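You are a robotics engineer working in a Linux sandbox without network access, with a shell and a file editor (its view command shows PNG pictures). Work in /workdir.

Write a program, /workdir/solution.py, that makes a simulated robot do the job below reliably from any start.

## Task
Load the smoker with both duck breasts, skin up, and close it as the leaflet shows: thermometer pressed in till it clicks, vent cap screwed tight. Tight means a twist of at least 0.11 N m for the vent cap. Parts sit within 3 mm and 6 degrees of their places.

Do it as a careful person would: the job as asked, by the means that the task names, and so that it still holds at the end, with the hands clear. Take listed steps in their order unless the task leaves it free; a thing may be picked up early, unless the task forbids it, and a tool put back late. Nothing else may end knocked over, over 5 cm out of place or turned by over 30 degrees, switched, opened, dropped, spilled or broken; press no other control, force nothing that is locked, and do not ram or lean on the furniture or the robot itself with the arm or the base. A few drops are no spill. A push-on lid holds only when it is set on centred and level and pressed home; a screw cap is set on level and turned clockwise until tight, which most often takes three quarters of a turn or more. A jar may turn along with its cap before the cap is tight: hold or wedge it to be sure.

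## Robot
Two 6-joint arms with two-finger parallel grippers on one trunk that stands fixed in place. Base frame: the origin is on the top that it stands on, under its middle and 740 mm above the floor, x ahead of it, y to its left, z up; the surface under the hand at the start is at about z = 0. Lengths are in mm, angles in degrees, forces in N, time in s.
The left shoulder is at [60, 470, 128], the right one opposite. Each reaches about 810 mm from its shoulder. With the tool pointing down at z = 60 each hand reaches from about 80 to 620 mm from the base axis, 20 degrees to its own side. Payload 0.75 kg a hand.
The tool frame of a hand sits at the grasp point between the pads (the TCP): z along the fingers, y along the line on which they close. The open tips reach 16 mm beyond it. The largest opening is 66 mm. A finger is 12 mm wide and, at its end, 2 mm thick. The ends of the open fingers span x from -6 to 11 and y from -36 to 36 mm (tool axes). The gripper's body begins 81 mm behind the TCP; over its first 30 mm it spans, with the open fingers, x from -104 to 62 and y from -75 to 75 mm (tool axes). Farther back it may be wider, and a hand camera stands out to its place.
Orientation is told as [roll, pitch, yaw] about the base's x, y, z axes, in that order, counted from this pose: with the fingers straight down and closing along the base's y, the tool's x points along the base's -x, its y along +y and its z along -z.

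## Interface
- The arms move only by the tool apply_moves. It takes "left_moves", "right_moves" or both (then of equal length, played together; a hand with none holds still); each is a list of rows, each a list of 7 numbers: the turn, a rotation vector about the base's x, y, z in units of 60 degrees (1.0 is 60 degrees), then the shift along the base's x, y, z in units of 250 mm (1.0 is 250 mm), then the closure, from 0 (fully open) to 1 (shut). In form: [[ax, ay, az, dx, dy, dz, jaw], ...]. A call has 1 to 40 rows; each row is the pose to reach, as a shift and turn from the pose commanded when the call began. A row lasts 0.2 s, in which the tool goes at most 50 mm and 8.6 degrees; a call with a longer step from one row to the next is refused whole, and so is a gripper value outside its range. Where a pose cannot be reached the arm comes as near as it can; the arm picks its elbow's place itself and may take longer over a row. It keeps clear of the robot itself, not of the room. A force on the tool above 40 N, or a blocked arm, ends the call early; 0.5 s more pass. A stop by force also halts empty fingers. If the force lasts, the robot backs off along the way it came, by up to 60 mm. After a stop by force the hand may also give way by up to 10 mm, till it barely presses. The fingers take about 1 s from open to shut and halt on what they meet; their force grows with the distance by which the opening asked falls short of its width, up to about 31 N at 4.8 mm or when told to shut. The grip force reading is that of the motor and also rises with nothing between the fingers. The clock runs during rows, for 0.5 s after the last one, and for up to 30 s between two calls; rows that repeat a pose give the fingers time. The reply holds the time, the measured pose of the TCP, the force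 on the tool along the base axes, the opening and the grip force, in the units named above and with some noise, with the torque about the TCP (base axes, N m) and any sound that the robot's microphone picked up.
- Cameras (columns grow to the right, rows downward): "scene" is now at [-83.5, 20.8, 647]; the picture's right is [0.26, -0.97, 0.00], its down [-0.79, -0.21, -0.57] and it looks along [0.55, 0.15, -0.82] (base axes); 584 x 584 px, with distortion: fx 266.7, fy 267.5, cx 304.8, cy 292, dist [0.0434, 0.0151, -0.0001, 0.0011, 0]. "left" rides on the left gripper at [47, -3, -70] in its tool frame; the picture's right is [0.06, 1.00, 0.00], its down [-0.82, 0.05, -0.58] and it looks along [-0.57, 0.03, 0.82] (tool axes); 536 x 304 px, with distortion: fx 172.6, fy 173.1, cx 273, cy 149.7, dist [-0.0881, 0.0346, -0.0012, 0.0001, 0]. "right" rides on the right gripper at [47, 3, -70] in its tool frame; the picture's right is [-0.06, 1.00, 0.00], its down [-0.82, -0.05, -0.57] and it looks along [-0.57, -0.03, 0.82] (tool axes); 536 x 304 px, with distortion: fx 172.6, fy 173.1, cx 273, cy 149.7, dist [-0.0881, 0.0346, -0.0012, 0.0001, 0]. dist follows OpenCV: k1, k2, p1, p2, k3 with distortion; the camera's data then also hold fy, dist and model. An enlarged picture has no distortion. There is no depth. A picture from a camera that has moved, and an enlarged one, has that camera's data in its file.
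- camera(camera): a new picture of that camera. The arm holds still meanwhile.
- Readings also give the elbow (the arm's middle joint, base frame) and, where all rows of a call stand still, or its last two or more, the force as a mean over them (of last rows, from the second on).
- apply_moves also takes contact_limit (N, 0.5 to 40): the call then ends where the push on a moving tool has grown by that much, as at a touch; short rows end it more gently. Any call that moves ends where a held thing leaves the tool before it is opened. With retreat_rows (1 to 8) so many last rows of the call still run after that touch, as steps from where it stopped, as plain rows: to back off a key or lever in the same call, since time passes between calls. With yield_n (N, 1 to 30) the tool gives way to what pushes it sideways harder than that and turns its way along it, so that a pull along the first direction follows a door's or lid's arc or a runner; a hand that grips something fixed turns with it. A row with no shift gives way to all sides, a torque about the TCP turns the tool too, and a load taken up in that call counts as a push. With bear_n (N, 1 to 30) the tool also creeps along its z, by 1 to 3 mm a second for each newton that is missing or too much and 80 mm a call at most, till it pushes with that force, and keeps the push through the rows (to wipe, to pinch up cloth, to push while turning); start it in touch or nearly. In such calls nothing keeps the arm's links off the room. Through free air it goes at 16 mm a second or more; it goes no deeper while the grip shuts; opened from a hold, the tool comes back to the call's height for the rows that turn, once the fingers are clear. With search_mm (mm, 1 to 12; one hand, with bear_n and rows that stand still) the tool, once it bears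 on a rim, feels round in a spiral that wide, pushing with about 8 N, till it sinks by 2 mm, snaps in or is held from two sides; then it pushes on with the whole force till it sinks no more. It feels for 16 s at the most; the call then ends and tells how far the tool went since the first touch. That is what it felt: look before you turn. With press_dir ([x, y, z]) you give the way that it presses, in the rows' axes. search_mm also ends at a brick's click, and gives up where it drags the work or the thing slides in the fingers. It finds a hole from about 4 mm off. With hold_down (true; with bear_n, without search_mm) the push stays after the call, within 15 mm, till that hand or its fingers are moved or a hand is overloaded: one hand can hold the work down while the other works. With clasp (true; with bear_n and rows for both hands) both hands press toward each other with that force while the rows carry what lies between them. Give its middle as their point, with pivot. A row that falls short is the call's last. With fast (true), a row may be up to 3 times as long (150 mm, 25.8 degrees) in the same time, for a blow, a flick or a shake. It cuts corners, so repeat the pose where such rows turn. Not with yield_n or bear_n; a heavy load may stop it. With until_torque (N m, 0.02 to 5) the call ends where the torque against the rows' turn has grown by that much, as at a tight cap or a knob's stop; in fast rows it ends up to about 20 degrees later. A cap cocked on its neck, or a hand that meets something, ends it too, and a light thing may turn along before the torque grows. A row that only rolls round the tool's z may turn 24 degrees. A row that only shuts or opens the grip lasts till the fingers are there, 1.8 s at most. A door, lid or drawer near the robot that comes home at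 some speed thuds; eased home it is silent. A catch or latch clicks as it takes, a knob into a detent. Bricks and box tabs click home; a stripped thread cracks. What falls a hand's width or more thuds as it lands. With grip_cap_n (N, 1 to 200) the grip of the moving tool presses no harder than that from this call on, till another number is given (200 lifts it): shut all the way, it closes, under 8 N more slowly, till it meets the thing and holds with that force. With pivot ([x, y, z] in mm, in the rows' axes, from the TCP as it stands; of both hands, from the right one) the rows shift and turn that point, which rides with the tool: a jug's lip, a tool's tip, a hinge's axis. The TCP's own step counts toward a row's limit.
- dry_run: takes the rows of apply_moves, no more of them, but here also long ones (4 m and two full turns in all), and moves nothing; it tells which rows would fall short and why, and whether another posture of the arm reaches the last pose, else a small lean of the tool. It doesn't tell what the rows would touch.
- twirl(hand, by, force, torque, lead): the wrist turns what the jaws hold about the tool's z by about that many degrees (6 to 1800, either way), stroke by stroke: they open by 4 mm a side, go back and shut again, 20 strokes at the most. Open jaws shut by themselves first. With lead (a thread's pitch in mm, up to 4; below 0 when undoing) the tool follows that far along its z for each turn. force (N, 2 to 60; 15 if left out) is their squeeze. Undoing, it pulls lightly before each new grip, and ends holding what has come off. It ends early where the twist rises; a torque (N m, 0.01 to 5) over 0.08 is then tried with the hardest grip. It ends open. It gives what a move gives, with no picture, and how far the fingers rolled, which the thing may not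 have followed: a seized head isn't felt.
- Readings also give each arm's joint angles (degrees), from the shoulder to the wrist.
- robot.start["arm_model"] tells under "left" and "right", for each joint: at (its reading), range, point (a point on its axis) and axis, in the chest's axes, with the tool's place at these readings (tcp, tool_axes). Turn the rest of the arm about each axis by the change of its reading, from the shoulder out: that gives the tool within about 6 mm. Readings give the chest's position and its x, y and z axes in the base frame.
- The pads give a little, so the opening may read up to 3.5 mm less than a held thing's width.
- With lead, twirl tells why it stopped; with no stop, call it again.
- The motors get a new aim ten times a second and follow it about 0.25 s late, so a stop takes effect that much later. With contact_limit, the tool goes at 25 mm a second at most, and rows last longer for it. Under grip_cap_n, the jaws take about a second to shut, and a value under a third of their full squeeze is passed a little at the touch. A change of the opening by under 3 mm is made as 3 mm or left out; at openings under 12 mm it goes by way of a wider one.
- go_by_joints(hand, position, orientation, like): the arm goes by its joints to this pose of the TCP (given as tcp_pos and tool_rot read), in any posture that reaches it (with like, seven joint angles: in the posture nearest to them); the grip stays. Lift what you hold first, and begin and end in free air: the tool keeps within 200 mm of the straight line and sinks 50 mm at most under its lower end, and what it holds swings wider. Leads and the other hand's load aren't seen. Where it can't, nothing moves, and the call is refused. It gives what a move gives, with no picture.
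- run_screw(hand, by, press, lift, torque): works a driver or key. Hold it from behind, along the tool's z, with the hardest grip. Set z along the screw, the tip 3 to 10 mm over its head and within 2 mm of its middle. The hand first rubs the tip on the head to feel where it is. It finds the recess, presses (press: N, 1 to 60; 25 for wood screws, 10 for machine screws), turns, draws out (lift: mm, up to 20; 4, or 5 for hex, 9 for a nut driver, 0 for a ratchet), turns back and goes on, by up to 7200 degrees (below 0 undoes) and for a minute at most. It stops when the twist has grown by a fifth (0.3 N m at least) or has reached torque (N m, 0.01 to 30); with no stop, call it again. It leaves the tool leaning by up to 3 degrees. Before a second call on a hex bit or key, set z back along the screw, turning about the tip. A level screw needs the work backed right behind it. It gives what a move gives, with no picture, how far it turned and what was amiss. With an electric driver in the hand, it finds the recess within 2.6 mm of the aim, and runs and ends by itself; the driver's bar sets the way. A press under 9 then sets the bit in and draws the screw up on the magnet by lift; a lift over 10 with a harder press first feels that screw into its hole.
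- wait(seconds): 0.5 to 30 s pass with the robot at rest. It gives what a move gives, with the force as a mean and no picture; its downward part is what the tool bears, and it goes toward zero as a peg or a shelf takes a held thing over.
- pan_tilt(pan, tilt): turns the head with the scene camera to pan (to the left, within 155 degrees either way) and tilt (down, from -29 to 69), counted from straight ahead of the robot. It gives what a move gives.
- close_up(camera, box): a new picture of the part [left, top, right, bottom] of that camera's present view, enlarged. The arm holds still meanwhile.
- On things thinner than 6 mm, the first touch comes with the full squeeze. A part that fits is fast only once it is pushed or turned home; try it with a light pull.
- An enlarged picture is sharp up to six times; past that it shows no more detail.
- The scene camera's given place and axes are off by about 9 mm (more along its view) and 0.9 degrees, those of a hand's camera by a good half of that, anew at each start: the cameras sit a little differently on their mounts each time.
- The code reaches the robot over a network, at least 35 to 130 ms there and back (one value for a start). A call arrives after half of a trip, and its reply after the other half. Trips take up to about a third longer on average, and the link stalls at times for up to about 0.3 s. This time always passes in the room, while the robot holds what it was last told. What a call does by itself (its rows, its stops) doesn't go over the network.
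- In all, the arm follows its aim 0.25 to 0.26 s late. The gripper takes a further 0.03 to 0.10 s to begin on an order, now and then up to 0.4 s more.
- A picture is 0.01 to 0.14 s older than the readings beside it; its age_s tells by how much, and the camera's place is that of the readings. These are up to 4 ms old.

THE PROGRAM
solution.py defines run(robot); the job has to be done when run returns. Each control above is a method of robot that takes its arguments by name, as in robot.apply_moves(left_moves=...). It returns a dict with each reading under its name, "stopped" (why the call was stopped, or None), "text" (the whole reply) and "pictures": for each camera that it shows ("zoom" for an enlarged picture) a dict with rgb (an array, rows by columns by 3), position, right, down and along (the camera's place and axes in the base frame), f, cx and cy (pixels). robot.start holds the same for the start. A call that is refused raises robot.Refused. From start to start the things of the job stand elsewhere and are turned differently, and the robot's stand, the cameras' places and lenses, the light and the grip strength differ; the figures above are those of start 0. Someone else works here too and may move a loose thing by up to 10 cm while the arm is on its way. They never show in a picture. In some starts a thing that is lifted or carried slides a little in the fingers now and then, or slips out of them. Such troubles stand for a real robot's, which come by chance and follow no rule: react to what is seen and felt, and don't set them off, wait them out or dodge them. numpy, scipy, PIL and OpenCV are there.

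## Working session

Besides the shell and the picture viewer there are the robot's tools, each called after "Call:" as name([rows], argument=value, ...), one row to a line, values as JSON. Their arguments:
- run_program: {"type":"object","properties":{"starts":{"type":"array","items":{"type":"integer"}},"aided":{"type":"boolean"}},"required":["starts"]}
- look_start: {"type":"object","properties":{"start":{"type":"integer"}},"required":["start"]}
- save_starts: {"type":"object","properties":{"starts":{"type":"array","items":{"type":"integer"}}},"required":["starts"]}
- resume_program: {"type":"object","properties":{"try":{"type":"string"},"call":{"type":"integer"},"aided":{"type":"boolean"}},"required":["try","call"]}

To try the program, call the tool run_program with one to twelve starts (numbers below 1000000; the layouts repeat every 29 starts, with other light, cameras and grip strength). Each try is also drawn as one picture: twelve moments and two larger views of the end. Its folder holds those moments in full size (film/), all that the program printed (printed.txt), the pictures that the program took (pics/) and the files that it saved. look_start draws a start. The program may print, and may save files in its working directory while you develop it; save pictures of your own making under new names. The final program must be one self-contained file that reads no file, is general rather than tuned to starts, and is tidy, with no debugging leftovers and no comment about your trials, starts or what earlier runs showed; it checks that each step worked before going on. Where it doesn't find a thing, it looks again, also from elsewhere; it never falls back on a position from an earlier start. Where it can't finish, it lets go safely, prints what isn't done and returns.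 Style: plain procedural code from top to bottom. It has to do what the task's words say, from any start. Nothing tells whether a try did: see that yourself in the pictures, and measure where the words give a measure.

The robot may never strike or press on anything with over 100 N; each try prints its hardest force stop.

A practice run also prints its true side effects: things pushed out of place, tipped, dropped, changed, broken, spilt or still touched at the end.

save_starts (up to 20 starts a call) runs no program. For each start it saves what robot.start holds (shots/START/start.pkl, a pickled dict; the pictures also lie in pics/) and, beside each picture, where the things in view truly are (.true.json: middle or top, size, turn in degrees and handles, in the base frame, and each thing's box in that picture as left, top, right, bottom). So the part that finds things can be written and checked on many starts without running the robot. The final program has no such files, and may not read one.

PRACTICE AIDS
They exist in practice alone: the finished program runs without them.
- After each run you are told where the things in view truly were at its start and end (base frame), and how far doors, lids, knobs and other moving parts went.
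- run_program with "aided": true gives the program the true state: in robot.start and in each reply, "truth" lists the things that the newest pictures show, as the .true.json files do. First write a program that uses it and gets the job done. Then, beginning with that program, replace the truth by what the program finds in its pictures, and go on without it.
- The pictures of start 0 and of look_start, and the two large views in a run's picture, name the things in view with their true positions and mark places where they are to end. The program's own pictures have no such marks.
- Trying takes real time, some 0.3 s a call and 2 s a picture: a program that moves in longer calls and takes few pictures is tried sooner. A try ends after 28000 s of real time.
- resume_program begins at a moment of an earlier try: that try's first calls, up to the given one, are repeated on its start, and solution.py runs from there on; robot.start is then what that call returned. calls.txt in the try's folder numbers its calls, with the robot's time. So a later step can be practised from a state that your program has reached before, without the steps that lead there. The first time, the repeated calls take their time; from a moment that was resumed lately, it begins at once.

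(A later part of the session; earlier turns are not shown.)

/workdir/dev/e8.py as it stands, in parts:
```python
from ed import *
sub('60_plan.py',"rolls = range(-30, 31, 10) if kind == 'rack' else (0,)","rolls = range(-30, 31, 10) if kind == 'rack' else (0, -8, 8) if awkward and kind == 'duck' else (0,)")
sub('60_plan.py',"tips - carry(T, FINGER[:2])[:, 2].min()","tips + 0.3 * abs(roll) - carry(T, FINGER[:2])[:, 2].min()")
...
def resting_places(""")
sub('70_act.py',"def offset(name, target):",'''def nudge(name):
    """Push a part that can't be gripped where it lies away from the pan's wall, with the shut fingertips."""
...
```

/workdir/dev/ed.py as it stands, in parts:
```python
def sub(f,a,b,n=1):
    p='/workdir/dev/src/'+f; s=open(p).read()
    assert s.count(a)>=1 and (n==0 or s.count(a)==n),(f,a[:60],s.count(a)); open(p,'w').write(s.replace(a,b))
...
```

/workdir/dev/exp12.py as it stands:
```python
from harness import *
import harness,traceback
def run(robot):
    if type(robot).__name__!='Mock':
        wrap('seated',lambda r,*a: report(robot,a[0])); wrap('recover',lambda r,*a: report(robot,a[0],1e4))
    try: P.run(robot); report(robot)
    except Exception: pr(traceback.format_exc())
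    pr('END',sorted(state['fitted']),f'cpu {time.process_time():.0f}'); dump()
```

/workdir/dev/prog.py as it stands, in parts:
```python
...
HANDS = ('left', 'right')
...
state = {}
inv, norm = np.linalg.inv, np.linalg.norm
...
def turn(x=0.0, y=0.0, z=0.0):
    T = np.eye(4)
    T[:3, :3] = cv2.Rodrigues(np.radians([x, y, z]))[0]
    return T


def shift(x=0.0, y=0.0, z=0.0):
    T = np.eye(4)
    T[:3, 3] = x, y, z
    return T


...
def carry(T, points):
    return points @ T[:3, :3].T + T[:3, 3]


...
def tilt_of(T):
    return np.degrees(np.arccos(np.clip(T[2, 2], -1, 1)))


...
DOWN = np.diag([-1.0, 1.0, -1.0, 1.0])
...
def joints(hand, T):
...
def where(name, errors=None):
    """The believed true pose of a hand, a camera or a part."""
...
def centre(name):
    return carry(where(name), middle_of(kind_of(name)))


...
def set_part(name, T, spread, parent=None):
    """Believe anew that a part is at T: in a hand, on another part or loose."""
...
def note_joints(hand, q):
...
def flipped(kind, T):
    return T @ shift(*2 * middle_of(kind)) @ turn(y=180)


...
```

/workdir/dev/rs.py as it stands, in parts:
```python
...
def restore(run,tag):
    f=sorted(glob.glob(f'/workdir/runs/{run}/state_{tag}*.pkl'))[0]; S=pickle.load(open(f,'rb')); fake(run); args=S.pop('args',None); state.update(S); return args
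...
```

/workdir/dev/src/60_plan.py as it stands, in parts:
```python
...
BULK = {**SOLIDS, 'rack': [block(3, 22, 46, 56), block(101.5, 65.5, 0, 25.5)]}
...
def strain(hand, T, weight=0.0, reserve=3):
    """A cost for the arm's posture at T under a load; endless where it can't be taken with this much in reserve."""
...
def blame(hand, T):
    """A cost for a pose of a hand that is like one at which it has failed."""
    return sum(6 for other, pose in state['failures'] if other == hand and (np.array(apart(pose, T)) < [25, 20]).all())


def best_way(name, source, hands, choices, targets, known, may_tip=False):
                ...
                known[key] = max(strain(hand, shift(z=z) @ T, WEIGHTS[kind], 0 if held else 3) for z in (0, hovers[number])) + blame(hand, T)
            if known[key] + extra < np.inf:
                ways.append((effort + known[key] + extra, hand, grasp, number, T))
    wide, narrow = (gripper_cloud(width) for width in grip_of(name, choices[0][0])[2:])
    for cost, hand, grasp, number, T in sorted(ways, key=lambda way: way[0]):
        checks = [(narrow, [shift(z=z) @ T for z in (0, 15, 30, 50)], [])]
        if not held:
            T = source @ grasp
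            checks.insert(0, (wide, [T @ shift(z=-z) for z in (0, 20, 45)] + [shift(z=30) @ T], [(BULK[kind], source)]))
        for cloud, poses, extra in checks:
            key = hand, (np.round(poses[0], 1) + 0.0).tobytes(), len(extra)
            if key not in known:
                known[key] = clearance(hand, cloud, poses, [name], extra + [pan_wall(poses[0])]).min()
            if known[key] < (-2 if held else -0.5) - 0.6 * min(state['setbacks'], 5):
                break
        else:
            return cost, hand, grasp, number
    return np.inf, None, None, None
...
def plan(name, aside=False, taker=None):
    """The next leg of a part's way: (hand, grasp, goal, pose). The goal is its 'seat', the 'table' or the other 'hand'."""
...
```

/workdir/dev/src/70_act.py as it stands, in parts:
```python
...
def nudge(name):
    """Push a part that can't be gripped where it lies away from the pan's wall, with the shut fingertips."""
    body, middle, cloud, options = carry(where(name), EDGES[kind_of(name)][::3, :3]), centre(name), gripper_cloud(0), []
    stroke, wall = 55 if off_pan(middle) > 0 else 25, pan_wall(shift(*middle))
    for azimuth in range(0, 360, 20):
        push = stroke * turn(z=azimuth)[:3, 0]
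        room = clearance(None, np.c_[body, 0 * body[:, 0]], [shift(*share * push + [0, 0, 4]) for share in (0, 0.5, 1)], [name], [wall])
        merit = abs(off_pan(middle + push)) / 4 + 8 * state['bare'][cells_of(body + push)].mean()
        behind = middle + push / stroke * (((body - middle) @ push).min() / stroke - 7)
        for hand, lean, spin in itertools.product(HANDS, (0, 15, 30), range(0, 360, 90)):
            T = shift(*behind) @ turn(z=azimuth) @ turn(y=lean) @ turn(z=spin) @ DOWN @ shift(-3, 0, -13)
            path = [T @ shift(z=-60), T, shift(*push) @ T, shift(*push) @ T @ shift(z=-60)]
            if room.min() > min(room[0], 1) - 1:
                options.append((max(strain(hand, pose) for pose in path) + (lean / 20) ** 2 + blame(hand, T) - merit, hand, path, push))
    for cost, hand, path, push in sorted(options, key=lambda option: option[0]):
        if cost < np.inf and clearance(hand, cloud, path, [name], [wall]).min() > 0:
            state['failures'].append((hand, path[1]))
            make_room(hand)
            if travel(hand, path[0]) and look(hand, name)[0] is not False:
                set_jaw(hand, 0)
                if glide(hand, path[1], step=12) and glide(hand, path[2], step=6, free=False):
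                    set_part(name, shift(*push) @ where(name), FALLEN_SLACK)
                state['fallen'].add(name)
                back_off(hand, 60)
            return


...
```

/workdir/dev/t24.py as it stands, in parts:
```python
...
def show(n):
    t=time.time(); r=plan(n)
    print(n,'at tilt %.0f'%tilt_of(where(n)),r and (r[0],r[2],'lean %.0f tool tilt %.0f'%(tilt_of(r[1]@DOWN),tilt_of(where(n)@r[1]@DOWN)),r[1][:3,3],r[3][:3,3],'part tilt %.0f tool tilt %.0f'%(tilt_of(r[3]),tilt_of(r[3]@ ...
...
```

```bash
cd /workdir/dev; cat > e10.py <<'E'
from ed import *
sub('60_plan.py',"""            checks.insert(0, (wide, [T @ shift(z=-z) for z in (0, 20, 45)] + [shift(z=30) @ T], [(BULK[kind], source)]))
""","""            lifted = [shift(z=30) @ T] if source[2, 3] < 150 else []
            checks.insert(0, (wide, [T @ shift(z=-z) for z in (0, 20, 45)] + lifted, [(BULK[kind], source)]))
""")
sub('70_act.py',"""        for hand, lean, spin in itertools.product(HANDS, (0, 15, 30), range(0, 360, 90)):
            T = shift(*behind) @ turn(z=azimuth) @ turn(y=lean) @ turn(z=spin) @ DOWN @ shift(-3, 0, -13)
""","""        for hand, roll, lean, spin in itertools.product(HANDS, (0, -18, 18), (0, 15, 30), range(0, 360, 90)):
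            T = shift(*behind) @ turn(z=azimuth) @ turn(roll, lean) @ turn(z=spin) @ DOWN @ shift(-3, 0, -13)
""")
sub('70_act.py',"""                options.append((max(strain(hand, pose) for pose in path) + (lean / 20) ** 2 + blame(hand, T) - merit, hand, path, push))
""","""                cost = max(strain(hand, pose) for pose in path) + (tilt_of(T @ DOWN) / 20) ** 2 + blame(hand, T) - merit
                options.append((cost, hand, path, push))
""")
E
python e10.py; ./build.sh; cat > t25.py <<'E'
from t24 import *
restore('027_start301','duck1_403'); set_part('duck1',flipped('duck',where('duck1')),[1]*6); r=show('duck1')
h,g,_,T=r; note_joints(h,joints(h,T@g)); state['reply'][h+'_width']=52; set_part('duck1',T,[1]*6,h); r=plan('duck1',taker=HANDS[h=='left']); print(r and (r[0],r[2],r[1][:3,3],tilt_of(r[1]@DOWN)))
def tv(h,T):
    V=inv(where('pan')); f=state['failures'][-1][1]; print('nudge',h,'at',(V@f)[:3,3],'part',carry(V,centre(N)),'tool z',(V@T)[:3,2].round(2).tolist())
P.make_room=lambda h:None; P.travel=tv
N='duck1'; restore('027_start292','duck1_322'); t=time.time(); nudge('duck1'); nudge('duck1'); print(time.time()-t)
N='puck'; restore('027_start300','hunt_puck_scene_180'); set_part('puck',where('pan')@shift(75,55,4),[1]*6); nudge('puck');  nudge('puck')
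set_part('puck',where('pan')@shift(-55,10,4),[1]*6); nudge('puck');  nudge('puck')
N='cap'; restore('027_start293','hunt_cap_scene'); c=np.array([238,145,16]); set_part('cap',shift(*c)@turn(z=-100)@turn(y=90)@shift(z=-8),[1]*6); nudge('cap'); nudge('cap')
E
python t25.py
```

```text
duck1 at tilt 173 ('right', 'hand', 'lean 155 tool tilt 26', array([  1.2, -19.9,  -0.8]), array([300.,   0., 310.]), 'part tilt 80 tool tilt 106') 2s
('left', 'seat', array([-1.3, -4.7, 23.3]), np.float64(17.841679738976342))
nudge right at [143.7 -79.1  27.5] part [166.5 -15.5  14.4] tool z [-0.29, 0.11, -0.95]
nudge right at [147.5 -77.3  26.6] part [166.5 -15.5  14.4] tool z [-0.29, 0.11, -0.95]
2.2988243103027344
nudge right at [-45.1  41.7  26.5] part [-55.   10.   13.5] tool z [0.0, -0.0, -1.0]
nudge left at [-45.1  41.7  26.5] part [-55.   10.   13.5] tool z [0.0, -0.0, -1.0]
nudge left at [-137.3  -42.1   24.8] part [-137.3  -49.4   15.6] tool z [0.5, 0.28, -0.82]
nudge left at [-133.9  -41.3   27.1] part [-137.3  -49.4   15.6] tool z [0.5, 0.28, -0.82]
```

```bash
cd /workdir; cp -r dev/src dev/src_v5; cat > solution.py <<'E'
import sys; sys.path.insert(0,'/workdir/dev')
from exp12 import run
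E
```

```text
(no output)
```

Call:
run_program(starts=[319,322,325,328,334,324,321,336,344,347,339,329], aided=true)

```text
start 319: the program ran to its end; ended at 943 s after 920 calls; force stops 0; side effects: none; picture: runs/028_start319/film.png
truly, at the start (base frame, mm): smoker pan middle [319.0, 218.0, 47.0], turned -89.0 degrees; steel cup middle [227.0, 439.0, 17.0], turned -53.0 degrees; oak chip puck middle [381.0, 404.0, 19.0], turned 178.0 degrees; drip tray middle [239.0, 620.0, 20.0], turned 90.0 degrees; wire rack middle [460.0, 610.0, 37.0], turned -90.0 degrees; duck breast middle [132.0, -14.0, 13.0], turned 147.0 degrees; duck breast middle [280.0, -155.0, 22.0], turned -93.0 degrees; smoker lid middle [443.0, -90.0, 29.0], turned -90.0 degrees; dial thermometer middle [238.0, -226.0, 34.0], turned -90.0 degrees; vent cap middle [314.0, 14.0, 18.0], turned -3.0 degrees; blue tea towel middle [324.0, -389.0, 27.0], its own corners [[218.0, -320.0, 1.0], [353.0, -393.0, 1.0], [464.0, -375.0, 4.0], [229.0, -360.0, 38.0]], 15% lying open; rack board middle [373.0, 565.0, 5.0], turned -90.0 degrees; duck board middle [373.0, -110.0, 22.0], turned -90.0 degrees
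truly, at the end (base frame, mm): smoker pan middle [319.0, 218.0, 47.0], turned -89.0 degrees; steel cup middle [320.0, 219.0, 12.0], turned -112.0 degrees; oak chip puck middle [321.0, 218.0, 19.0], turned 134.0 degrees; drip tray middle [319.0, 217.0, 41.0], turned 90.0 degrees; wire rack middle [320.0, 216.0, 62.0], turned -89.0 degrees; smoker lid middle [320.0, 218.0, 107.0], turned 91.0 degrees; dial thermometer middle [319.0, 316.0, 97.0], turned -97.0 degrees; vent cap middle [321.0, 130.0, 107.0], turned -12.0 degrees; blue tea towel middle [324.0, -389.0, 27.0], its own corners [[218.0, -320.0, 1.0], [353.0, -393.0, 1.0], [464.0, -375.0, 4.0], [229.0, -360.0, 38.0]], 15% lying open; rack board middle [373.0, 565.0, 5.0], turned -90.0 degrees
The smoker is loaded and closed.

start 322: the program ran to its end; ended at 788 s after 918 calls; force stops 0; side effects: none; picture: runs/028_start322/film.png
truly, at the start (base frame, mm): smoker pan middle [348.0, 236.0, 47.0], turned -160.0 degrees; steel cup middle [263.0, 435.0, 17.0], turned -90.0 degrees; oak chip puck middle [458.0, 437.0, 19.0], turned -20.0 degrees; drip tray middle [242.0, 627.0, 20.0], turned -11.0 degrees; wire rack middle [460.0, 610.0, 37.0], turned -90.0 degrees; duck breast middle [309.0, -28.0, 22.0], turned -171.0 degrees; duck breast middle [280.0, -155.0, 22.0], turned -93.0 degrees; smoker lid middle [443.0, -90.0, 29.0], turned -90.0 degrees; dial thermometer middle [263.0, -230.0, 35.0], turned -90.0 degrees; vent cap middle [182.0, -33.0, 9.0], turned 52.0 degrees; blue tea towel middle [324.0, -389.0, 27.0], its own corners [[218.0, -320.0, 1.0], [353.0, -393.0, 1.0], [464.0, -375.0, 4.0], [229.0, -360.0, 38.0]], 15% lying open; rack board middle [373.0,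 565.0, 5.0], turned -90.0 degrees; smoker leaflet middle [648.0, 229.0, 133.0], turned -89.0 degrees; duck board middle [373.0, -110.0, 22.0], turned -90.0 degrees
truly, at the end (base frame, mm): smoker pan middle [348.0, 236.0, 47.0], turned -160.0 degrees; steel cup middle [348.0, 235.0, 12.0], turned -114.0 degrees; oak chip puck middle [347.0, 235.0, 19.0], turned -55.0 degrees; drip tray middle [348.0, 236.0, 41.0], turned -160.0 degrees; wire rack middle [348.0, 235.0, 62.0], turned -161.0 degrees; duck breast middle [395.0, 254.0, 75.0], turned -160.0 degrees; smoker lid middle [351.0, 231.0, 110.0], turned 20.0 degrees; dial thermometer middle [443.0, 265.0, 101.0], turned -69.0 degrees; vent cap middle [268.0, 201.0, 111.0], turned 57.0 degrees; blue tea towel middle [324.0, -389.0, 27.0], its own corners [[218.0, -320.0, 1.0], [353.0, -393.0, 1.0], [464.0, -375.0, 4.0], [229.0, -360.0, 38.0]], 15% lying open; rack board middle [373.0, 565.0, 5.0], turned -90.0 degrees
The smoker is loaded and closed.

start 325: the program ran to its end; ended at 983 s after 1042 calls; force stops 0; side effects: none; picture: runs/028_start325/film.png
truly, at the start (base frame, mm): smoker pan middle [337.0, 217.0, 47.0], turned -145.0 degrees; steel cup middle [220.0, 425.0, 17.0], turned 9.0 degrees; oak chip puck middle [455.0, 449.0, 19.0], turned 50.0 degrees; drip tray middle [252.0, 629.0, 20.0], turned -60.0 degrees; wire rack middle [460.0, 610.0, 37.0], turned -90.0 degrees; duck breast middle [280.0, -65.0, 22.0], turned -85.0 degrees; duck breast middle [172.0, -174.0, 18.0], turned 101.0 degrees; smoker lid middle [443.0, -90.0, 29.0], turned -90.0 degrees; dial thermometer middle [349.0, -321.0, 25.0], turned 169.0 degrees; vent cap middle [73.0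, -58.0, 9.0], turned 63.0 degrees; blue tea towel middle [324.0, -389.0, 27.0], its own corners [[218.0, -320.0, 1.0], [353.0, -393.0, 1.0], [464.0, -375.0, 4.0], [229.0, -360.0, 38.0]], 15% lying open; rack board middle [373.0, 565.0, 5.0], turned -90.0 degrees; duck board middle [373.0, -110.0, 22.0], turned -90.0 degrees
truly, at the end (base frame, mm): smoker pan middle [337.0, 218.0, 47.0], turned -146.0 degrees; steel cup middle [337.0, 219.0, 12.0], turned -18.0 degrees; oak chip puck middle [337.0, 218.0, 19.0], turned 8.0 degrees; drip tray middle [335.0, 218.0, 41.0], turned -146.0 degrees; wire rack middle [335.0, 217.0, 62.0], turned -146.0 degrees; smoker lid middle [337.0, 219.0, 107.0], turned 34.0 degrees; dial thermometer middle [418.0, 274.0, 97.0], turned -91.0 degrees; vent cap middle [264.0, 170.0, 107.0], turned 7.0 degrees; blue tea towel middle [324.0, -389.0, 27.0], its own corners [[218.0, -320.0, 1.0], [353.0, -393.0, 1.0], [463.0, -375.0, 4.0], [229.0, -360.0, 37.0]], 15% lying open; rack board middle [373.0, 565.0, 5.0], turned -90.0 degrees
The smoker is loaded and closed.

start 328: the program ran to its end; ended at 711 s after 811 calls; force stops 0; side effects: none; picture: runs/028_start328/film.png
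truly, at the start (base frame, mm): smoker pan middle [317.0, 215.0, 47.0], turned -89.0 degrees; steel cup middle [281.0, 417.0, 17.0], turned -108.0 degrees; oak chip puck middle [376.0, 437.0, 19.0], turned -89.0 degrees; drip tray middle [237.0, 628.0, 20.0], turned 88.0 degrees; wire rack middle [442.0, 623.0, 37.0], turned -88.0 degrees; duck breast middle [245.0, -62.0, 22.0], turned 82.0 degrees; duck breast middle [279.0, -155.0, 22.0], turned -91.0 degrees; smoker lid middle [439.0, -83.0, 29.0], turned -88.0 degrees; dial thermometer middle [265.0, -231.0, 35.0], turned -88.0 degrees; vent cap middle [217.0, 12.0, 18.0], turned 33.0 degrees; blue tea towel middle [324.0, -389.0, 27.0], its own corners [[218.0, -320.0, 1.0], [353.0, -393.0, 1.0], [464.0, -375.0, 4.0], [229.0, -360.0, 38.0]], 15% lying open; rack board middle [357.0, 574.0, 5.0], turned -88.0 degrees; duck board middle [370.0, -106.0, 22.0], turned -88.0 degrees; smoker leaflet middle [648.0, 266.0, 133.0], turned -91.0 degrees
truly, at the end (base frame, mm): smoker pan middle [317.0, 215.0, 47.0], turned -89.0 degrees; steel cup middle [316.0, 214.0, 12.0], turned -147.0 degrees; oak chip puck middle [317.0, 214.0, 19.0], turned -132.0 degrees; drip tray middle [316.0, 214.0, 41.0], turned 91.0 degrees; wire rack middle [317.0, 214.0, 62.0], turned -90.0 degrees; smoker lid middle [317.0, 214.0, 107.0], turned 91.0 degrees; dial thermometer middle [316.0, 312.0, 97.0], turned -26.0 degrees; vent cap middle [318.0, 126.0, 107.0], turned 66.0 degrees; blue tea towel middle [324.0, -389.0, 27.0], its own corners [[218.0, -320.0, 1.0], [353.0, -393.0, 1.0], [464.0, -375.0, 4.0], [229.0, -360.0, 38.0]], 15% lying open; rack board middle [357.0, 574.0, 5.0], turned -88.0 degrees
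The smoker is loaded and closed.

start 334: the program ran to its end; ended at 826 s after 828 calls; force stops 0; side effects: none; picture: runs/028_start334/film.png
truly, at the start (base frame, mm): smoker pan middle [308.0, 220.0, 47.0], turned -90.0 degrees; steel cup middle [455.0, 352.0, 8.0], turned -38.0 degrees; oak chip puck middle [294.0, 429.0, 19.0], turned -96.0 degrees; drip tray middle [240.0, 614.0, 20.0], turned 100.0 degrees; wire rack middle [445.0, 599.0, 37.0], turned -99.0 degrees; duck breast middle [254.0, -65.0, 22.0], turned -80.0 degrees; duck breast middle [263.0, -155.0, 22.0], turned -88.0 degrees; smoker lid middle [419.0, -75.0, 29.0], turned -85.0 degrees; dial thermometer middle [253.0, -231.0, 35.0], turned -85.0 degrees; vent cap middle [295.0, 6.0, 18.0], turned 82.0 degrees; blue tea towel middle [324.0, -389.0, 27.0], its own corners [[218.0, -320.0, 1.0], [353.0, -393.0, 1.0], [464.0, -375.0, 4.0], [229.0, -360.0, 38.0]], 15% lying open; rack board middle [352.0, 568.0, 5.0], turned -99.0 degrees; duck board middle [351.0, -101.0, 22.0], turned -85.0 degrees; smoker leaflet middle [643.0, 220.0, 133.0], turned -90.0 degrees
truly, at the end (base frame, mm): smoker pan middle [308.0, 220.0, 47.0], turned -90.0 degrees; steel cup middle [308.0, 219.0, 12.0], turned -60.0 degrees; oak chip puck middle [309.0, 219.0, 19.0], turned -143.0 degrees; drip tray middle [308.0, 218.0, 41.0], turned 90.0 degrees; wire rack middle [309.0, 218.0, 62.0], turned -90.0 degrees; duck breast middle [309.0, 169.0, 75.0], turned 91.0 degrees; smoker lid middle [308.0, 220.0, 107.0], turned -90.0 degrees; dial thermometer middle [308.0, 122.0, 97.0], turned -25.0 degrees; vent cap middle [309.0, 308.0, 107.0], turned 107.0 degrees; blue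 tea towel middle [324.0, -389.0, 27.0], its own corners [[218.0, -320.0, 1.0], [353.0, -393.0, 1.0], [464.0, -375.0, 4.0], [229.0, -360.0, 38.0]], 15% lying open; rack board middle [352.0, 568.0, 5.0], turned -99.0 degrees
The smoker is loaded and closed.

start 324: the program ran to its end; ended at 1276 s after 1190 calls; force stops 0; side effects: none; picture: runs/028_start324/film.png
truly, at the start (base frame, mm): smoker pan middle [324.0, -90.0, 47.0], turned -1.0 degrees; steel cup middle [386.0, 205.0, 17.0], turned -172.0 degrees; oak chip puck middle [181.0, 180.0, 19.0], turned 92.0 degrees; drip tray middle [245.0, 360.0, 20.0], turned -90.0 degrees; wire rack middle [410.0, 360.0, 37.0], turned -90.0 degrees; duck breast middle [151.0, -226.0, 20.0], turned 85.0 degrees; duck breast middle [265.0, -447.0, 22.0], turned -1.0 degrees; smoker lid middle [451.0, -389.0, 29.0], turned -102.0 degrees; dial thermometer middle [280.0, -314.0, 22.0], turned 96.0 degrees; vent cap middle [20.0, -275.0, 9.0], turned 73.0 degrees; smoker leaflet middle [593.0, -24.0, 133.0], turned -91.0 degrees; duck board middle [323.0, -360.0, 22.0], turned -90.0 degrees; rack board middle [323.0, 315.0, 5.0], turned -90.0 degrees
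truly, at the end (base frame, mm): smoker pan middle [324.0, -90.0, 47.0], turned -1.0 degrees; steel cup middle [323.0, -89.0, 12.0], turned -43.0 degrees; drip tray middle [326.0, -89.0, 41.0], turned -1.0 degrees; wire rack middle [323.0, -90.0, 62.0], turned -1.0 degrees; smoker lid middle [323.0, -91.0, 107.0], turned -1.0 degrees; dial thermometer middle [421.0, -92.0, 97.0], turned -1.0 degrees; vent cap middle [235.0, -89.0, 107.0], turned 27.0 degrees; duck board middle [323.0, -360.0, 22.0], turned -90.0 degrees; blue tea towel middle [274.0, -639.0, 27.0], its own corners [[168.0, -569.0, 1.0], [303.0, -643.0, 1.0], [414.0, -625.0, 4.0], [180.0, -610.0, 38.0]], 15% lying open; rack board middle [323.0, 315.0, 5.0], turned -90.0 degrees
The smoker is loaded and closed.

start 321: the program ran to its end; ended at 1095 s after 1102 calls; force stops 0; side effects: none; picture: runs/028_start321/film.png
truly, at the start (base frame, mm): smoker pan middle [386.0, 74.0, 47.0], turned -90.0 degrees; steel cup middle [263.0, 285.0, 17.0], turned -90.0 degrees; oak chip puck middle [457.0, 293.0, 19.0], turned -101.0 degrees; drip tray middle [295.0, 460.0, 20.0], turned -90.0 degrees; wire rack middle [460.0, 460.0, 37.0], turned -90.0 degrees; duck breast middle [100.0, -114.0, 13.0], turned 0.0 degrees; duck breast middle [280.0, -305.0, 22.0], turned -93.0 degrees; smoker lid middle [493.0, -291.0, 29.0], turned 13.0 degrees; dial thermometer middle [296.0, -470.0, 27.0], turned -130.0 degrees; vent cap middle [134.0, -333.0, 9.0], turned 116.0 degrees; duck board middle [373.0, -260.0, 22.0], turned -90.0 degrees; rack board middle [373.0, 415.0, 5.0], turned -90.0 degrees; smoker leaflet middle [651.0, 86.0, 133.0], turned -90.0 degrees
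truly, at the end (base frame, mm): smoker pan middle [386.0, 74.0, 47.0], turned -90.0 degrees; steel cup middle [387.0, 75.0, 12.0], turned -105.0 degrees; drip tray middle [386.0, 74.0, 41.0], turned -89.0 degrees; wire rack middle [386.0, 74.0, 62.0], turned -89.0 degrees; duck breast middle [385.0, 123.0, 75.0], turned 91.0 degrees; smoker lid middle [385.0, 75.0, 107.0], turned -90.0 degrees; dial thermometer middle [386.0, -23.0, 97.0], turned -82.0 degrees; vent cap middle [385.0, 163.0, 107.0], turned -168.0 degrees; blue tea towel middle [323.0, -537.0, 24.0], its own corners [[222.0, -470.0, 1.0], [353.0, -544.0, 1.0], [462.0, -526.0, 4.0], [228.0, -492.0, 28.0]], 15% lying open; rack board middle [373.0, 415.0, 5.0], turned -90.0 degrees; duck board middle [373.0, -260.0, 22.0], turned -90.0 degrees
The smoker is loaded and closed.

start 336: the program ran to its end; ended at 1186 s after 1154 calls; force stops 0; side effects: none; picture: runs/028_start336/film.png
truly, at the start (base frame, mm): smoker pan middle [372.0, 65.0, 47.0], turned -15.0 degrees; steel cup middle [263.0, 235.0, 17.0], turned -90.0 degrees; oak chip puck middle [341.0, 224.0, 19.0], turned -164.0 degrees; drip tray middle [295.0, 410.0, 20.0], turned -90.0 degrees; wire rack middle [460.0, 410.0, 37.0], turned -90.0 degrees; duck breast middle [280.0, -265.0, 22.0], turned -85.0 degrees; duck breast middle [280.0, -355.0, 22.0], turned -93.0 degrees; smoker lid middle [523.0, -329.0, 29.0], turned -12.0 degrees; dial thermometer middle [263.0, -430.0, 35.0], turned -90.0 degrees; vent cap middle [219.0, -168.0, 15.0], turned 30.0 degrees; duck board middle [373.0, -310.0, 22.0], turned -90.0 degrees; rack board middle [373.0, 365.0, 5.0], turned -90.0 degrees; smoker leaflet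 middle [643.0, 20.0, 133.0], turned -90.0 degrees
truly, at the end (base frame, mm): smoker pan middle [370.0, 66.0, 47.0], turned -16.0 degrees; steel cup middle [371.0, 66.0, 12.0], turned -91.0 degrees; oak chip puck middle [370.0, 66.0, 19.0], turned 151.0 degrees; drip tray middle [372.0, 66.0, 41.0], turned 164.0 degrees; wire rack middle [371.0, 66.0, 62.0], turned 164.0 degrees; duck breast middle [322.0, 79.0, 75.0], turned -16.0 degrees; smoker lid middle [370.0, 67.0, 107.0], turned -16.0 degrees; dial thermometer middle [464.0, 40.0, 97.0], turned 14.0 degrees; vent cap middle [285.0, 90.0, 107.0], turned 83.0 degrees; blue tea towel middle [324.0, -589.0, 27.0], its own corners [[218.0, -520.0, 1.0], [353.0, -593.0, 1.0], [464.0, -575.0, 4.0], [229.0, -560.0, 38.0]], 15% lying open; rack board middle [373.0, 365.0, 5.0], turned -90.0 degrees; duck board middle [373.0, -310.0, 22.0], turned -90.0 degrees
The smoker is loaded and closed.

start 344: the program ran to its end; ended at 695 s after 699 calls; force stops 0; side effects: none; picture: runs/028_start344/film.png
truly, at the start (base frame, mm): smoker pan middle [326.0, 85.0, 47.0], turned -175.0 degrees; steel cup middle [291.0, 298.0, 14.0], turned -154.0 degrees; oak chip puck middle [395.0, 300.0, 17.0], turned -165.0 degrees; drip tray middle [294.0, 518.0, 20.0], turned -92.0 degrees; wire rack middle [459.0, 514.0, 37.0], turned -92.0 degrees; duck breast middle [125.0, -157.0, 13.0], turned 158.0 degrees; duck breast middle [280.0, -255.0, 22.0], turned -93.0 degrees; smoker lid middle [509.0, -257.0, 27.0], turned 103.0 degrees; dial thermometer middle [274.0, -342.0, 35.0], turned -100.0 degrees; vent cap middle [127.0, -285.0, 9.0], turned -170.0 degrees; duck board middle [373.0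, -210.0, 22.0], turned -90.0 degrees; smoker leaflet middle [643.0, 120.0, 133.0], turned -90.0 degrees; rack board middle [371.0, 471.0, 5.0], turned -92.0 degrees
truly, at the end (base frame, mm): smoker pan middle [326.0, 85.0, 47.0], turned -175.0 degrees; steel cup middle [325.0, 85.0, 12.0], turned -163.0 degrees; oak chip puck middle [325.0, 85.0, 19.0], turned -178.0 degrees; drip tray middle [327.0, 86.0, 41.0], turned -175.0 degrees; wire rack middle [325.0, 85.0, 62.0], turned -175.0 degrees; smoker lid middle [326.0, 85.0, 107.0], turned 5.0 degrees; dial thermometer middle [424.0, 93.0, 97.0], turned -21.0 degrees; vent cap middle [238.0, 78.0, 107.0], turned 126.0 degrees; blue tea towel middle [324.0, -489.0, 27.0], its own corners [[218.0, -420.0, 1.0], [353.0, -493.0, 1.0], [464.0, -475.0, 4.0], [229.0, -460.0, 38.0]], 15% lying open; rack board middle [371.0, 471.0, 5.0], turned -92.0 degrees; duck board middle [373.0, -210.0, 22.0], turned -90.0 degrees
The smoker is loaded and closed.

start 347: the program ran to its end; ended at 805 s after 848 calls; force stops 0; side effects: none; picture: runs/028_start347/film.png
truly, at the start (base frame, mm): smoker pan middle [313.0, -64.0, 47.0], turned -17.0 degrees; steel cup middle [262.0, 148.0, 17.0], turned 29.0 degrees; oak chip puck middle [429.0, 184.0, 19.0], turned -39.0 degrees; drip tray middle [278.0, 354.0, 20.0], turned -87.0 degrees; wire rack middle [443.0, 363.0, 37.0], turned -87.0 degrees; duck breast middle [280.0, -315.0, 22.0], turned -85.0 degrees; duck breast middle [280.0, -405.0, 22.0], turned -93.0 degrees; smoker lid middle [443.0, -340.0, 29.0], turned -90.0 degrees; dial thermometer middle [263.0, -480.0, 35.0], turned -90.0 degrees; vent cap middle [50.0, -245.0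, 9.0], turned 14.0 degrees; duck board middle [373.0, -360.0, 22.0], turned -90.0 degrees; smoker leaflet middle [648.0, -37.0, 133.0], turned -91.0 degrees; rack board middle [359.0, 313.0, 5.0], turned -87.0 degrees
truly, at the end (base frame, mm): smoker pan middle [313.0, -64.0, 47.0], turned -17.0 degrees; steel cup middle [313.0, -64.0, 12.0], turned 57.0 degrees; oak chip puck middle [313.0, -63.0, 19.0], turned -56.0 degrees; drip tray middle [312.0, -64.0, 41.0], turned -17.0 degrees; wire rack middle [312.0, -65.0, 62.0], turned 163.0 degrees; duck breast middle [361.0, -80.0, 75.0], turned -16.0 degrees; smoker lid middle [313.0, -64.0, 107.0], turned -18.0 degrees; dial thermometer middle [406.0, -94.0, 97.0], turned -33.0 degrees; vent cap middle [229.0, -38.0, 107.0], turned -20.0 degrees; blue tea towel middle [324.0, -639.0, 27.0], its own corners [[218.0, -570.0, 1.0], [353.0, -643.0, 1.0], [464.0, -625.0, 4.0], [229.0, -610.0, 38.0]], 15% lying open; duck board middle [373.0, -360.0, 22.0], turned -90.0 degrees; rack board middle [359.0, 313.0, 5.0], turned -87.0 degrees
The smoker is loaded and closed.

start 339: the program ran to its end; ended at 1472 s after 1136 calls; force stops 0; side effects: none; picture: runs/028_start339/film.png
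truly, at the start (base frame, mm): smoker pan middle [343.0, 71.0, 47.0], turned -154.0 degrees; steel cup middle [306.0, 273.0, 17.0], turned -25.0 degrees; oak chip puck middle [430.0, 279.0, 19.0], turned 111.0 degrees; drip tray middle [295.0, 460.0, 20.0], turned -90.0 degrees; wire rack middle [460.0, 460.0, 37.0], turned -90.0 degrees; duck breast middle [282.0, -168.0, 22.0], turned 106.0 degrees; duck breast middle [280.0, -305.0, 22.0], turned -93.0 degrees; smoker lid middle [511.0, -297.0, 29.0], turned 91.0 degrees; dial thermometer middle [363.0, -381.0, 22.0], turned -111.0 degrees; vent cap middle [154.0, -135.0, 9.0], turned 96.0 degrees; duck board middle [373.0, -260.0, 22.0], turned -90.0 degrees; rack board middle [373.0, 415.0, 5.0], turned -90.0 degrees; smoker leaflet middle [647.0, 132.0, 133.0], turned -88.0 degrees
truly, at the end (base frame, mm): smoker pan middle [343.0, 71.0, 47.0], turned -154.0 degrees; steel cup middle [342.0, 72.0, 12.0], turned -29.0 degrees; oak chip puck middle [341.0, 72.0, 19.0], turned 97.0 degrees; drip tray middle [341.0, 71.0, 41.0], turned -154.0 degrees; wire rack middle [342.0, 71.0, 62.0], turned -154.0 degrees; duck breast middle [298.0, 52.0, 75.0], turned -154.0 degrees; smoker lid middle [344.0, 71.0, 107.0], turned 26.0 degrees; dial thermometer middle [362.0, -381.0, 22.0], turned -111.0 degrees; vent cap middle [154.0, -135.0, 9.0], turned 96.0 degrees; blue tea towel middle [324.0, -539.0, 27.0], its own corners [[218.0, -470.0, 1.0], [353.0, -543.0, 1.0], [464.0, -525.0, 4.0], [229.0, -510.0, 38.0]], 15% lying open; rack board middle [373.0, 415.0, 5.0], turned -90.0 degrees; duck board middle [373.0, -260.0, 22.0], turned -90.0 degrees
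Not done: thermometer, cap

start 329: the program ran to its end; ended at 1016 s after 1232 calls; force stops 0; side effects: none; picture: runs/028_start329/film.png
truly, at the start (base frame, mm): smoker pan middle [315.0, -21.0, 47.0], turned 168.0 degrees; steel cup middle [253.0, 178.0, 13.0], turned -173.0 degrees; oak chip puck middle [423.0, 189.0, 15.0], turned 125.0 degrees; drip tray middle [293.0, 410.0, 20.0], turned -90.0 degrees; wire rack middle [458.0, 411.0, 37.0], turned -90.0 degrees; duck breast middle [268.0, -267.0, 22.0], turned -82.0 degrees; duck breast middle [272.0, -357.0, 22.0], turned -90.0 degrees; smoker lid middle [432.0, -283.0, 29.0], turned -87.0 degrees; dial thermometer middle [260.0, -433.0, 35.0], turned -87.0 degrees; vent cap middle [271.0, -204.0, 18.0], turned 104.0 degrees; duck board middle [363.0, -307.0, 22.0], turned -87.0 degrees; smoker leaflet middle [643.0, 20.0, 133.0], turned -90.0 degrees; rack board middle [371.0, 366.0, 5.0], turned -90.0 degrees
truly, at the end (base frame, mm): smoker pan middle [315.0, -21.0, 47.0], turned 168.0 degrees; steel cup middle [316.0, -21.0, 12.0], turned -170.0 degrees; oak chip puck middle [316.0, -21.0, 19.0], turned 111.0 degrees; drip tray middle [316.0, -23.0, 41.0], turned 168.0 degrees; wire rack middle [315.0, -22.0, 62.0], turned 168.0 degrees; duck breast middle [363.0, -33.0, 75.0], turned 168.0 degrees; smoker lid middle [314.0, -21.0, 107.0], turned -12.0 degrees; dial thermometer middle [409.0, -42.0, 97.0], turned -69.0 degrees; vent cap middle [228.0, -3.0, 107.0], turned 130.0 degrees; blue tea towel middle [324.0, -589.0, 27.0], its own corners [[218.0, -519.0, 1.0], [353.0, -593.0, 1.0], [464.0, -575.0, 4.0], [230.0, -560.0, 38.0]], 15% lying open; rack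 board middle [371.0, 366.0, 5.0], turned -90.0 degrees; duck board middle [363.0, -307.0, 22.0], turned -87.0 degrees
The smoker is loaded and closed.
```

```bash
cd /workdir/dev; python lg.py 028
```

```text
== 319 L0 cu:l0 pu:l0 tr:l0 [189 put tray] [210 put tray] ra:l0 du1:r8 > du1:l0 du2:l0 li:r0 > li:l0 [532 take thermometer right] th:r32 > th:l40 ca:l0 END t943 cpu124
      cup -1,1,4 | puc 0,2,10 | tra 1,-0,30 y-1 | rac 2,1,34 y0 | duc -49,1,62 y0 | duc 51,0,62 y0 | lid 0,1,88 y0 | the -98,2,72 | cap 88,0,98
== 321 L2 cu:l0 pu:l0 [238 put puck] tr:l0 [347 in_place tray] [347 seated tray left] [347 in_place tray] tr:l0 [415 take rack left] ra:l0 du1:r24 [524 in_place duck1] [524 seated duck1 right] [524 in_place duck1] du1:l11 du2:l16 li:r0 > li:l0 th:r164 th:l24 > ca:r16 [833 SLIP] [833 travel right false] [833 set_down cap] ca:r48 END t1095 cpu110
      cup -1,1,4 | puc -2,1,10 | tra 0,0,30 y1 | rac 0,0,34 y1 | duc -49,-1,62 y1 | duc 50,0,62 y1 | lid -1,-1,88 y0 | the 97,0,72 | cap -89,-1,98
== 322 L3 cu:l0 pu:l0 tr:l0 ra:l0 du1:r16 > du1:l16 du2:l8 [333 in_place duck2] [333 seated duck2 left] [333 in_place duck2] du2:l0 li:r0 > li:l0 [457 in_place lid] [457 seated lid left] [457 in_place lid] li:l0 [490 in_place lid] [490 seated lid left] th:l48 ca:l0 END t788 cpu87
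      cup -0,-1,4 | puc -1,-1,10 | tra 0,0,30 y0 | rac -0,-1,34 y-1 | duc -49,1,62 y-1 | duc 50,1,62 y0 | lid 1,-6,90 y0 t3 | the 99,-5,76 t3 | cap -87,-6,102 t3
== 324 L5 [84 close_in cup left] [88 take cup left] [113 plan cup none] [150 plan cup none] [150 nudge cup] [188 plan cup none] [214 nudge cup] [255 close_in cup left] [258 take cup left] [289 close_in cup left] [292 take cup left] [321 close_in cup left] [323 take cup left] [364 close_in cup left] [367 take cup left] [402 close_in cup left] [405 take cup left] [455 close_in cup left] [457 take cup left] [508 close_in cup left] [512 take cup left] cu:l40 > cu:r0 pu:l24 > pu:r0 tr:l0 > tr:r16 ra:l26 du1:r0 du2:r0 li:r0 th:r16 ca:r0 END t1276 cpu353
      cup -1,1,4 | puc -1,2,10 | tra 2,1,30 y0 | rac -1,-0,34 y0 | duc -49,0,62 y0 | duc 49,-0,62 y0 | lid -1,-1,88 y0 | the 97,-0,72 | cap -89,-1,98
== 325 L6 [81 close_in cup left] [84 take cup left] cu:l0 pu:l0 tr:l0 ra:l0 du1:r0 > du1:l0 [315 in_place rack] du1:l0 > [338 mend ['rack', 'duck1'] false] ra:l0 [376 in_place rack] [376 seated rack left] du1:l0 [419 in_place rack] du1:l0 > [443 mend ['rack', 'duck1'] false] ra:l0 du1:l0 du2:l16 li:r0 > li:l16 th:r164 th:l24 > [748 close_in cap left] [752 take cap left] ca:l16 END t983 cpu109
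      cup 1,1,4 | puc -0,-0,10 | tra -2,1,30 y0 | rac -2,0,34 y0 | duc -51,1,62 y0 | duc 48,0,62 y0 | lid 1,1,88 y0 | the 98,1,72 | cap -87,1,98
== 328 L9 cu:l0 pu:l0 tr:l0 ra:l0 du1:r16 > du1:l16 du2:l0 li:r8 > li:l8 th:l48 ca:l0 END t711 cpu75
      cup 1,-1,4 | puc 1,-0,10 | tra 1,-1,30 y0 | rac 1,-0,34 y-1 | duc -49,-1,62 y-1 | duc 50,-1,62 y0 | lid 1,-0,88 y0 | the -97,1,72 | cap 89,-1,98
== 329 L10 cu:l8 pu:l8 tr:l8 ra:l13 du1:r0 [318 in_place duck1] [318 seated duck1 right] [318 in_place duck1] du1:r0 [372 in_place duck1] [372 seated duck1 right] [372 in_place duck1] du1:r0 [424 in_place rack] du1:l18 > [479 mend ['rack', 'duck1'] false] ra:r8 du1:l32 [592 put duck1] du2:r0 li:r0 th:r16 ca:r0 END t1016 cpu111
      cup 1,0,4 | puc 1,0,10 | tra 1,-2,30 y0 | rac 0,-1,34 y0 | duc 49,-2,62 y0 | duc -48,0,62 y1 | lid -1,-0,88 y0 | the 96,-1,72 | cap -89,-0,98
== 334 L15 cu:l0 pu:l0 tr:l0 [180 SLIP] [180 travel left false] [180 put tray] tr:l0 ra:l0 du1:r16 > du1:l16 du2:l8 li:r0 > li:l0 th:r32 ca:l0 END t826 cpu104
      cup 1,0,4 | puc 1,1,10 | tra 2,0,30 y0 | rac 2,1,34 y0 | duc -48,0,62 y0 | duc 51,1,62 y1 | lid 0,0,88 y0 | the 98,0,72 | cap -88,1,98
== 336 L17 cu:l0 pu:l0 tr:l0 [236 put tray] [241 SLIP] [257 in_place tray] [312 close_in tray left] [315 take tray left] [320 in_place tray] tr:l0 [432 in_place tray] [432 seated tray left] [432 in_place tray] tr:l0 [494 in_place tray] [494 seated tray left] ra:l0 du1:r24 du2:r24 li:r0 > li:l8 th:r32 ca:l8 [933 SLIP] [933 travel left false] [933 put cap] ca:r24 END t1186 cpu168
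      cup 1,0,4 | puc 0,0,10 | tra 2,1,30 y0 | rac 1,0,34 y0 | duc -50,-1,62 y0 | duc 50,1,62 y0 | lid -0,1,88 y0 | the 98,1,72 | cap -88,-0,98
== 339 L20 cu:l0 [139 SLIP] [139 take puck left] pu:l0 tr:l0 [249 in_place tray] [249 seated tray left] [249 in_place tray] tr:l0 [314 in_place tray] [314 seated tray left] [314 in_place tray] tr:l0 ra:l0 du1:r16 du2:r16 > du2:l16 li:r24 [702 inspect thermometer] [717 inspect thermometer] [730 inspect thermometer] [738 inspect thermometer] [758 inspect thermometer] [758 locate thermometer] [810 close_in thermometer left] [813 take thermometer left] [865 close_in thermometer left] [868 take thermometer left] [895 plan thermometer none] [895 nudge thermometer] [977 close_in thermometer right] [980 take thermometer right] [1018 close_in thermometer right] [1022 take thermometer right] [1061 close_in thermometer right] [1064 take thermometer right] [1102 close_in thermometer left] [1104 ould meet the robot's body; short by 7.0 mm and 0.0 degrees)] [1104 take thermometer left] [1145 close_in thermometer
      cup -0,1,4 | puc -1,2,10 | tra -2,1,30 y0 | rac -1,0,34 y0 | duc -49,3,62 y0 | duc 49,0,62 y0 | lid 1,-0,88 y0 | the -181,-415,-3 t61
== 344 L25 cu:l0 pu:l8 tr:l0 ra:l0 du1:r16 du2:l24 li:r24 th:r40 ca:r16 END t694 cpu74
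      cup -1,0,4 | puc -1,0,10 | tra 1,1,30 y0 | rac -1,0,34 y0 | duc -49,0,62 y0 | duc 50,1,62 y1 | lid -0,-0,88 y0 | the 98,-1,72 | cap -88,1,98
== 347 L28 [81 close_in cup left] [85 take cup left] cu:l16 [171 close_in puck left] [175 take puck left] [199 close_in puck left] [202 take puck left] [227 close_in puck left] [230 take puck left] pu:l16 tr:l16 ra:l19 du1:r0 du2:r0 li:r0 th:r8 ca:r0 END t805 cpu93
      cup -0,0,4 | puc -0,1,10 | tra -1,-0,30 y0 | rac -1,-1,34 y0 | duc -50,-2,62 y0 | duc 51,-1,62 y1 | lid -0,0,88 y-1 | the 98,-2,72 | cap -88,0,98
```

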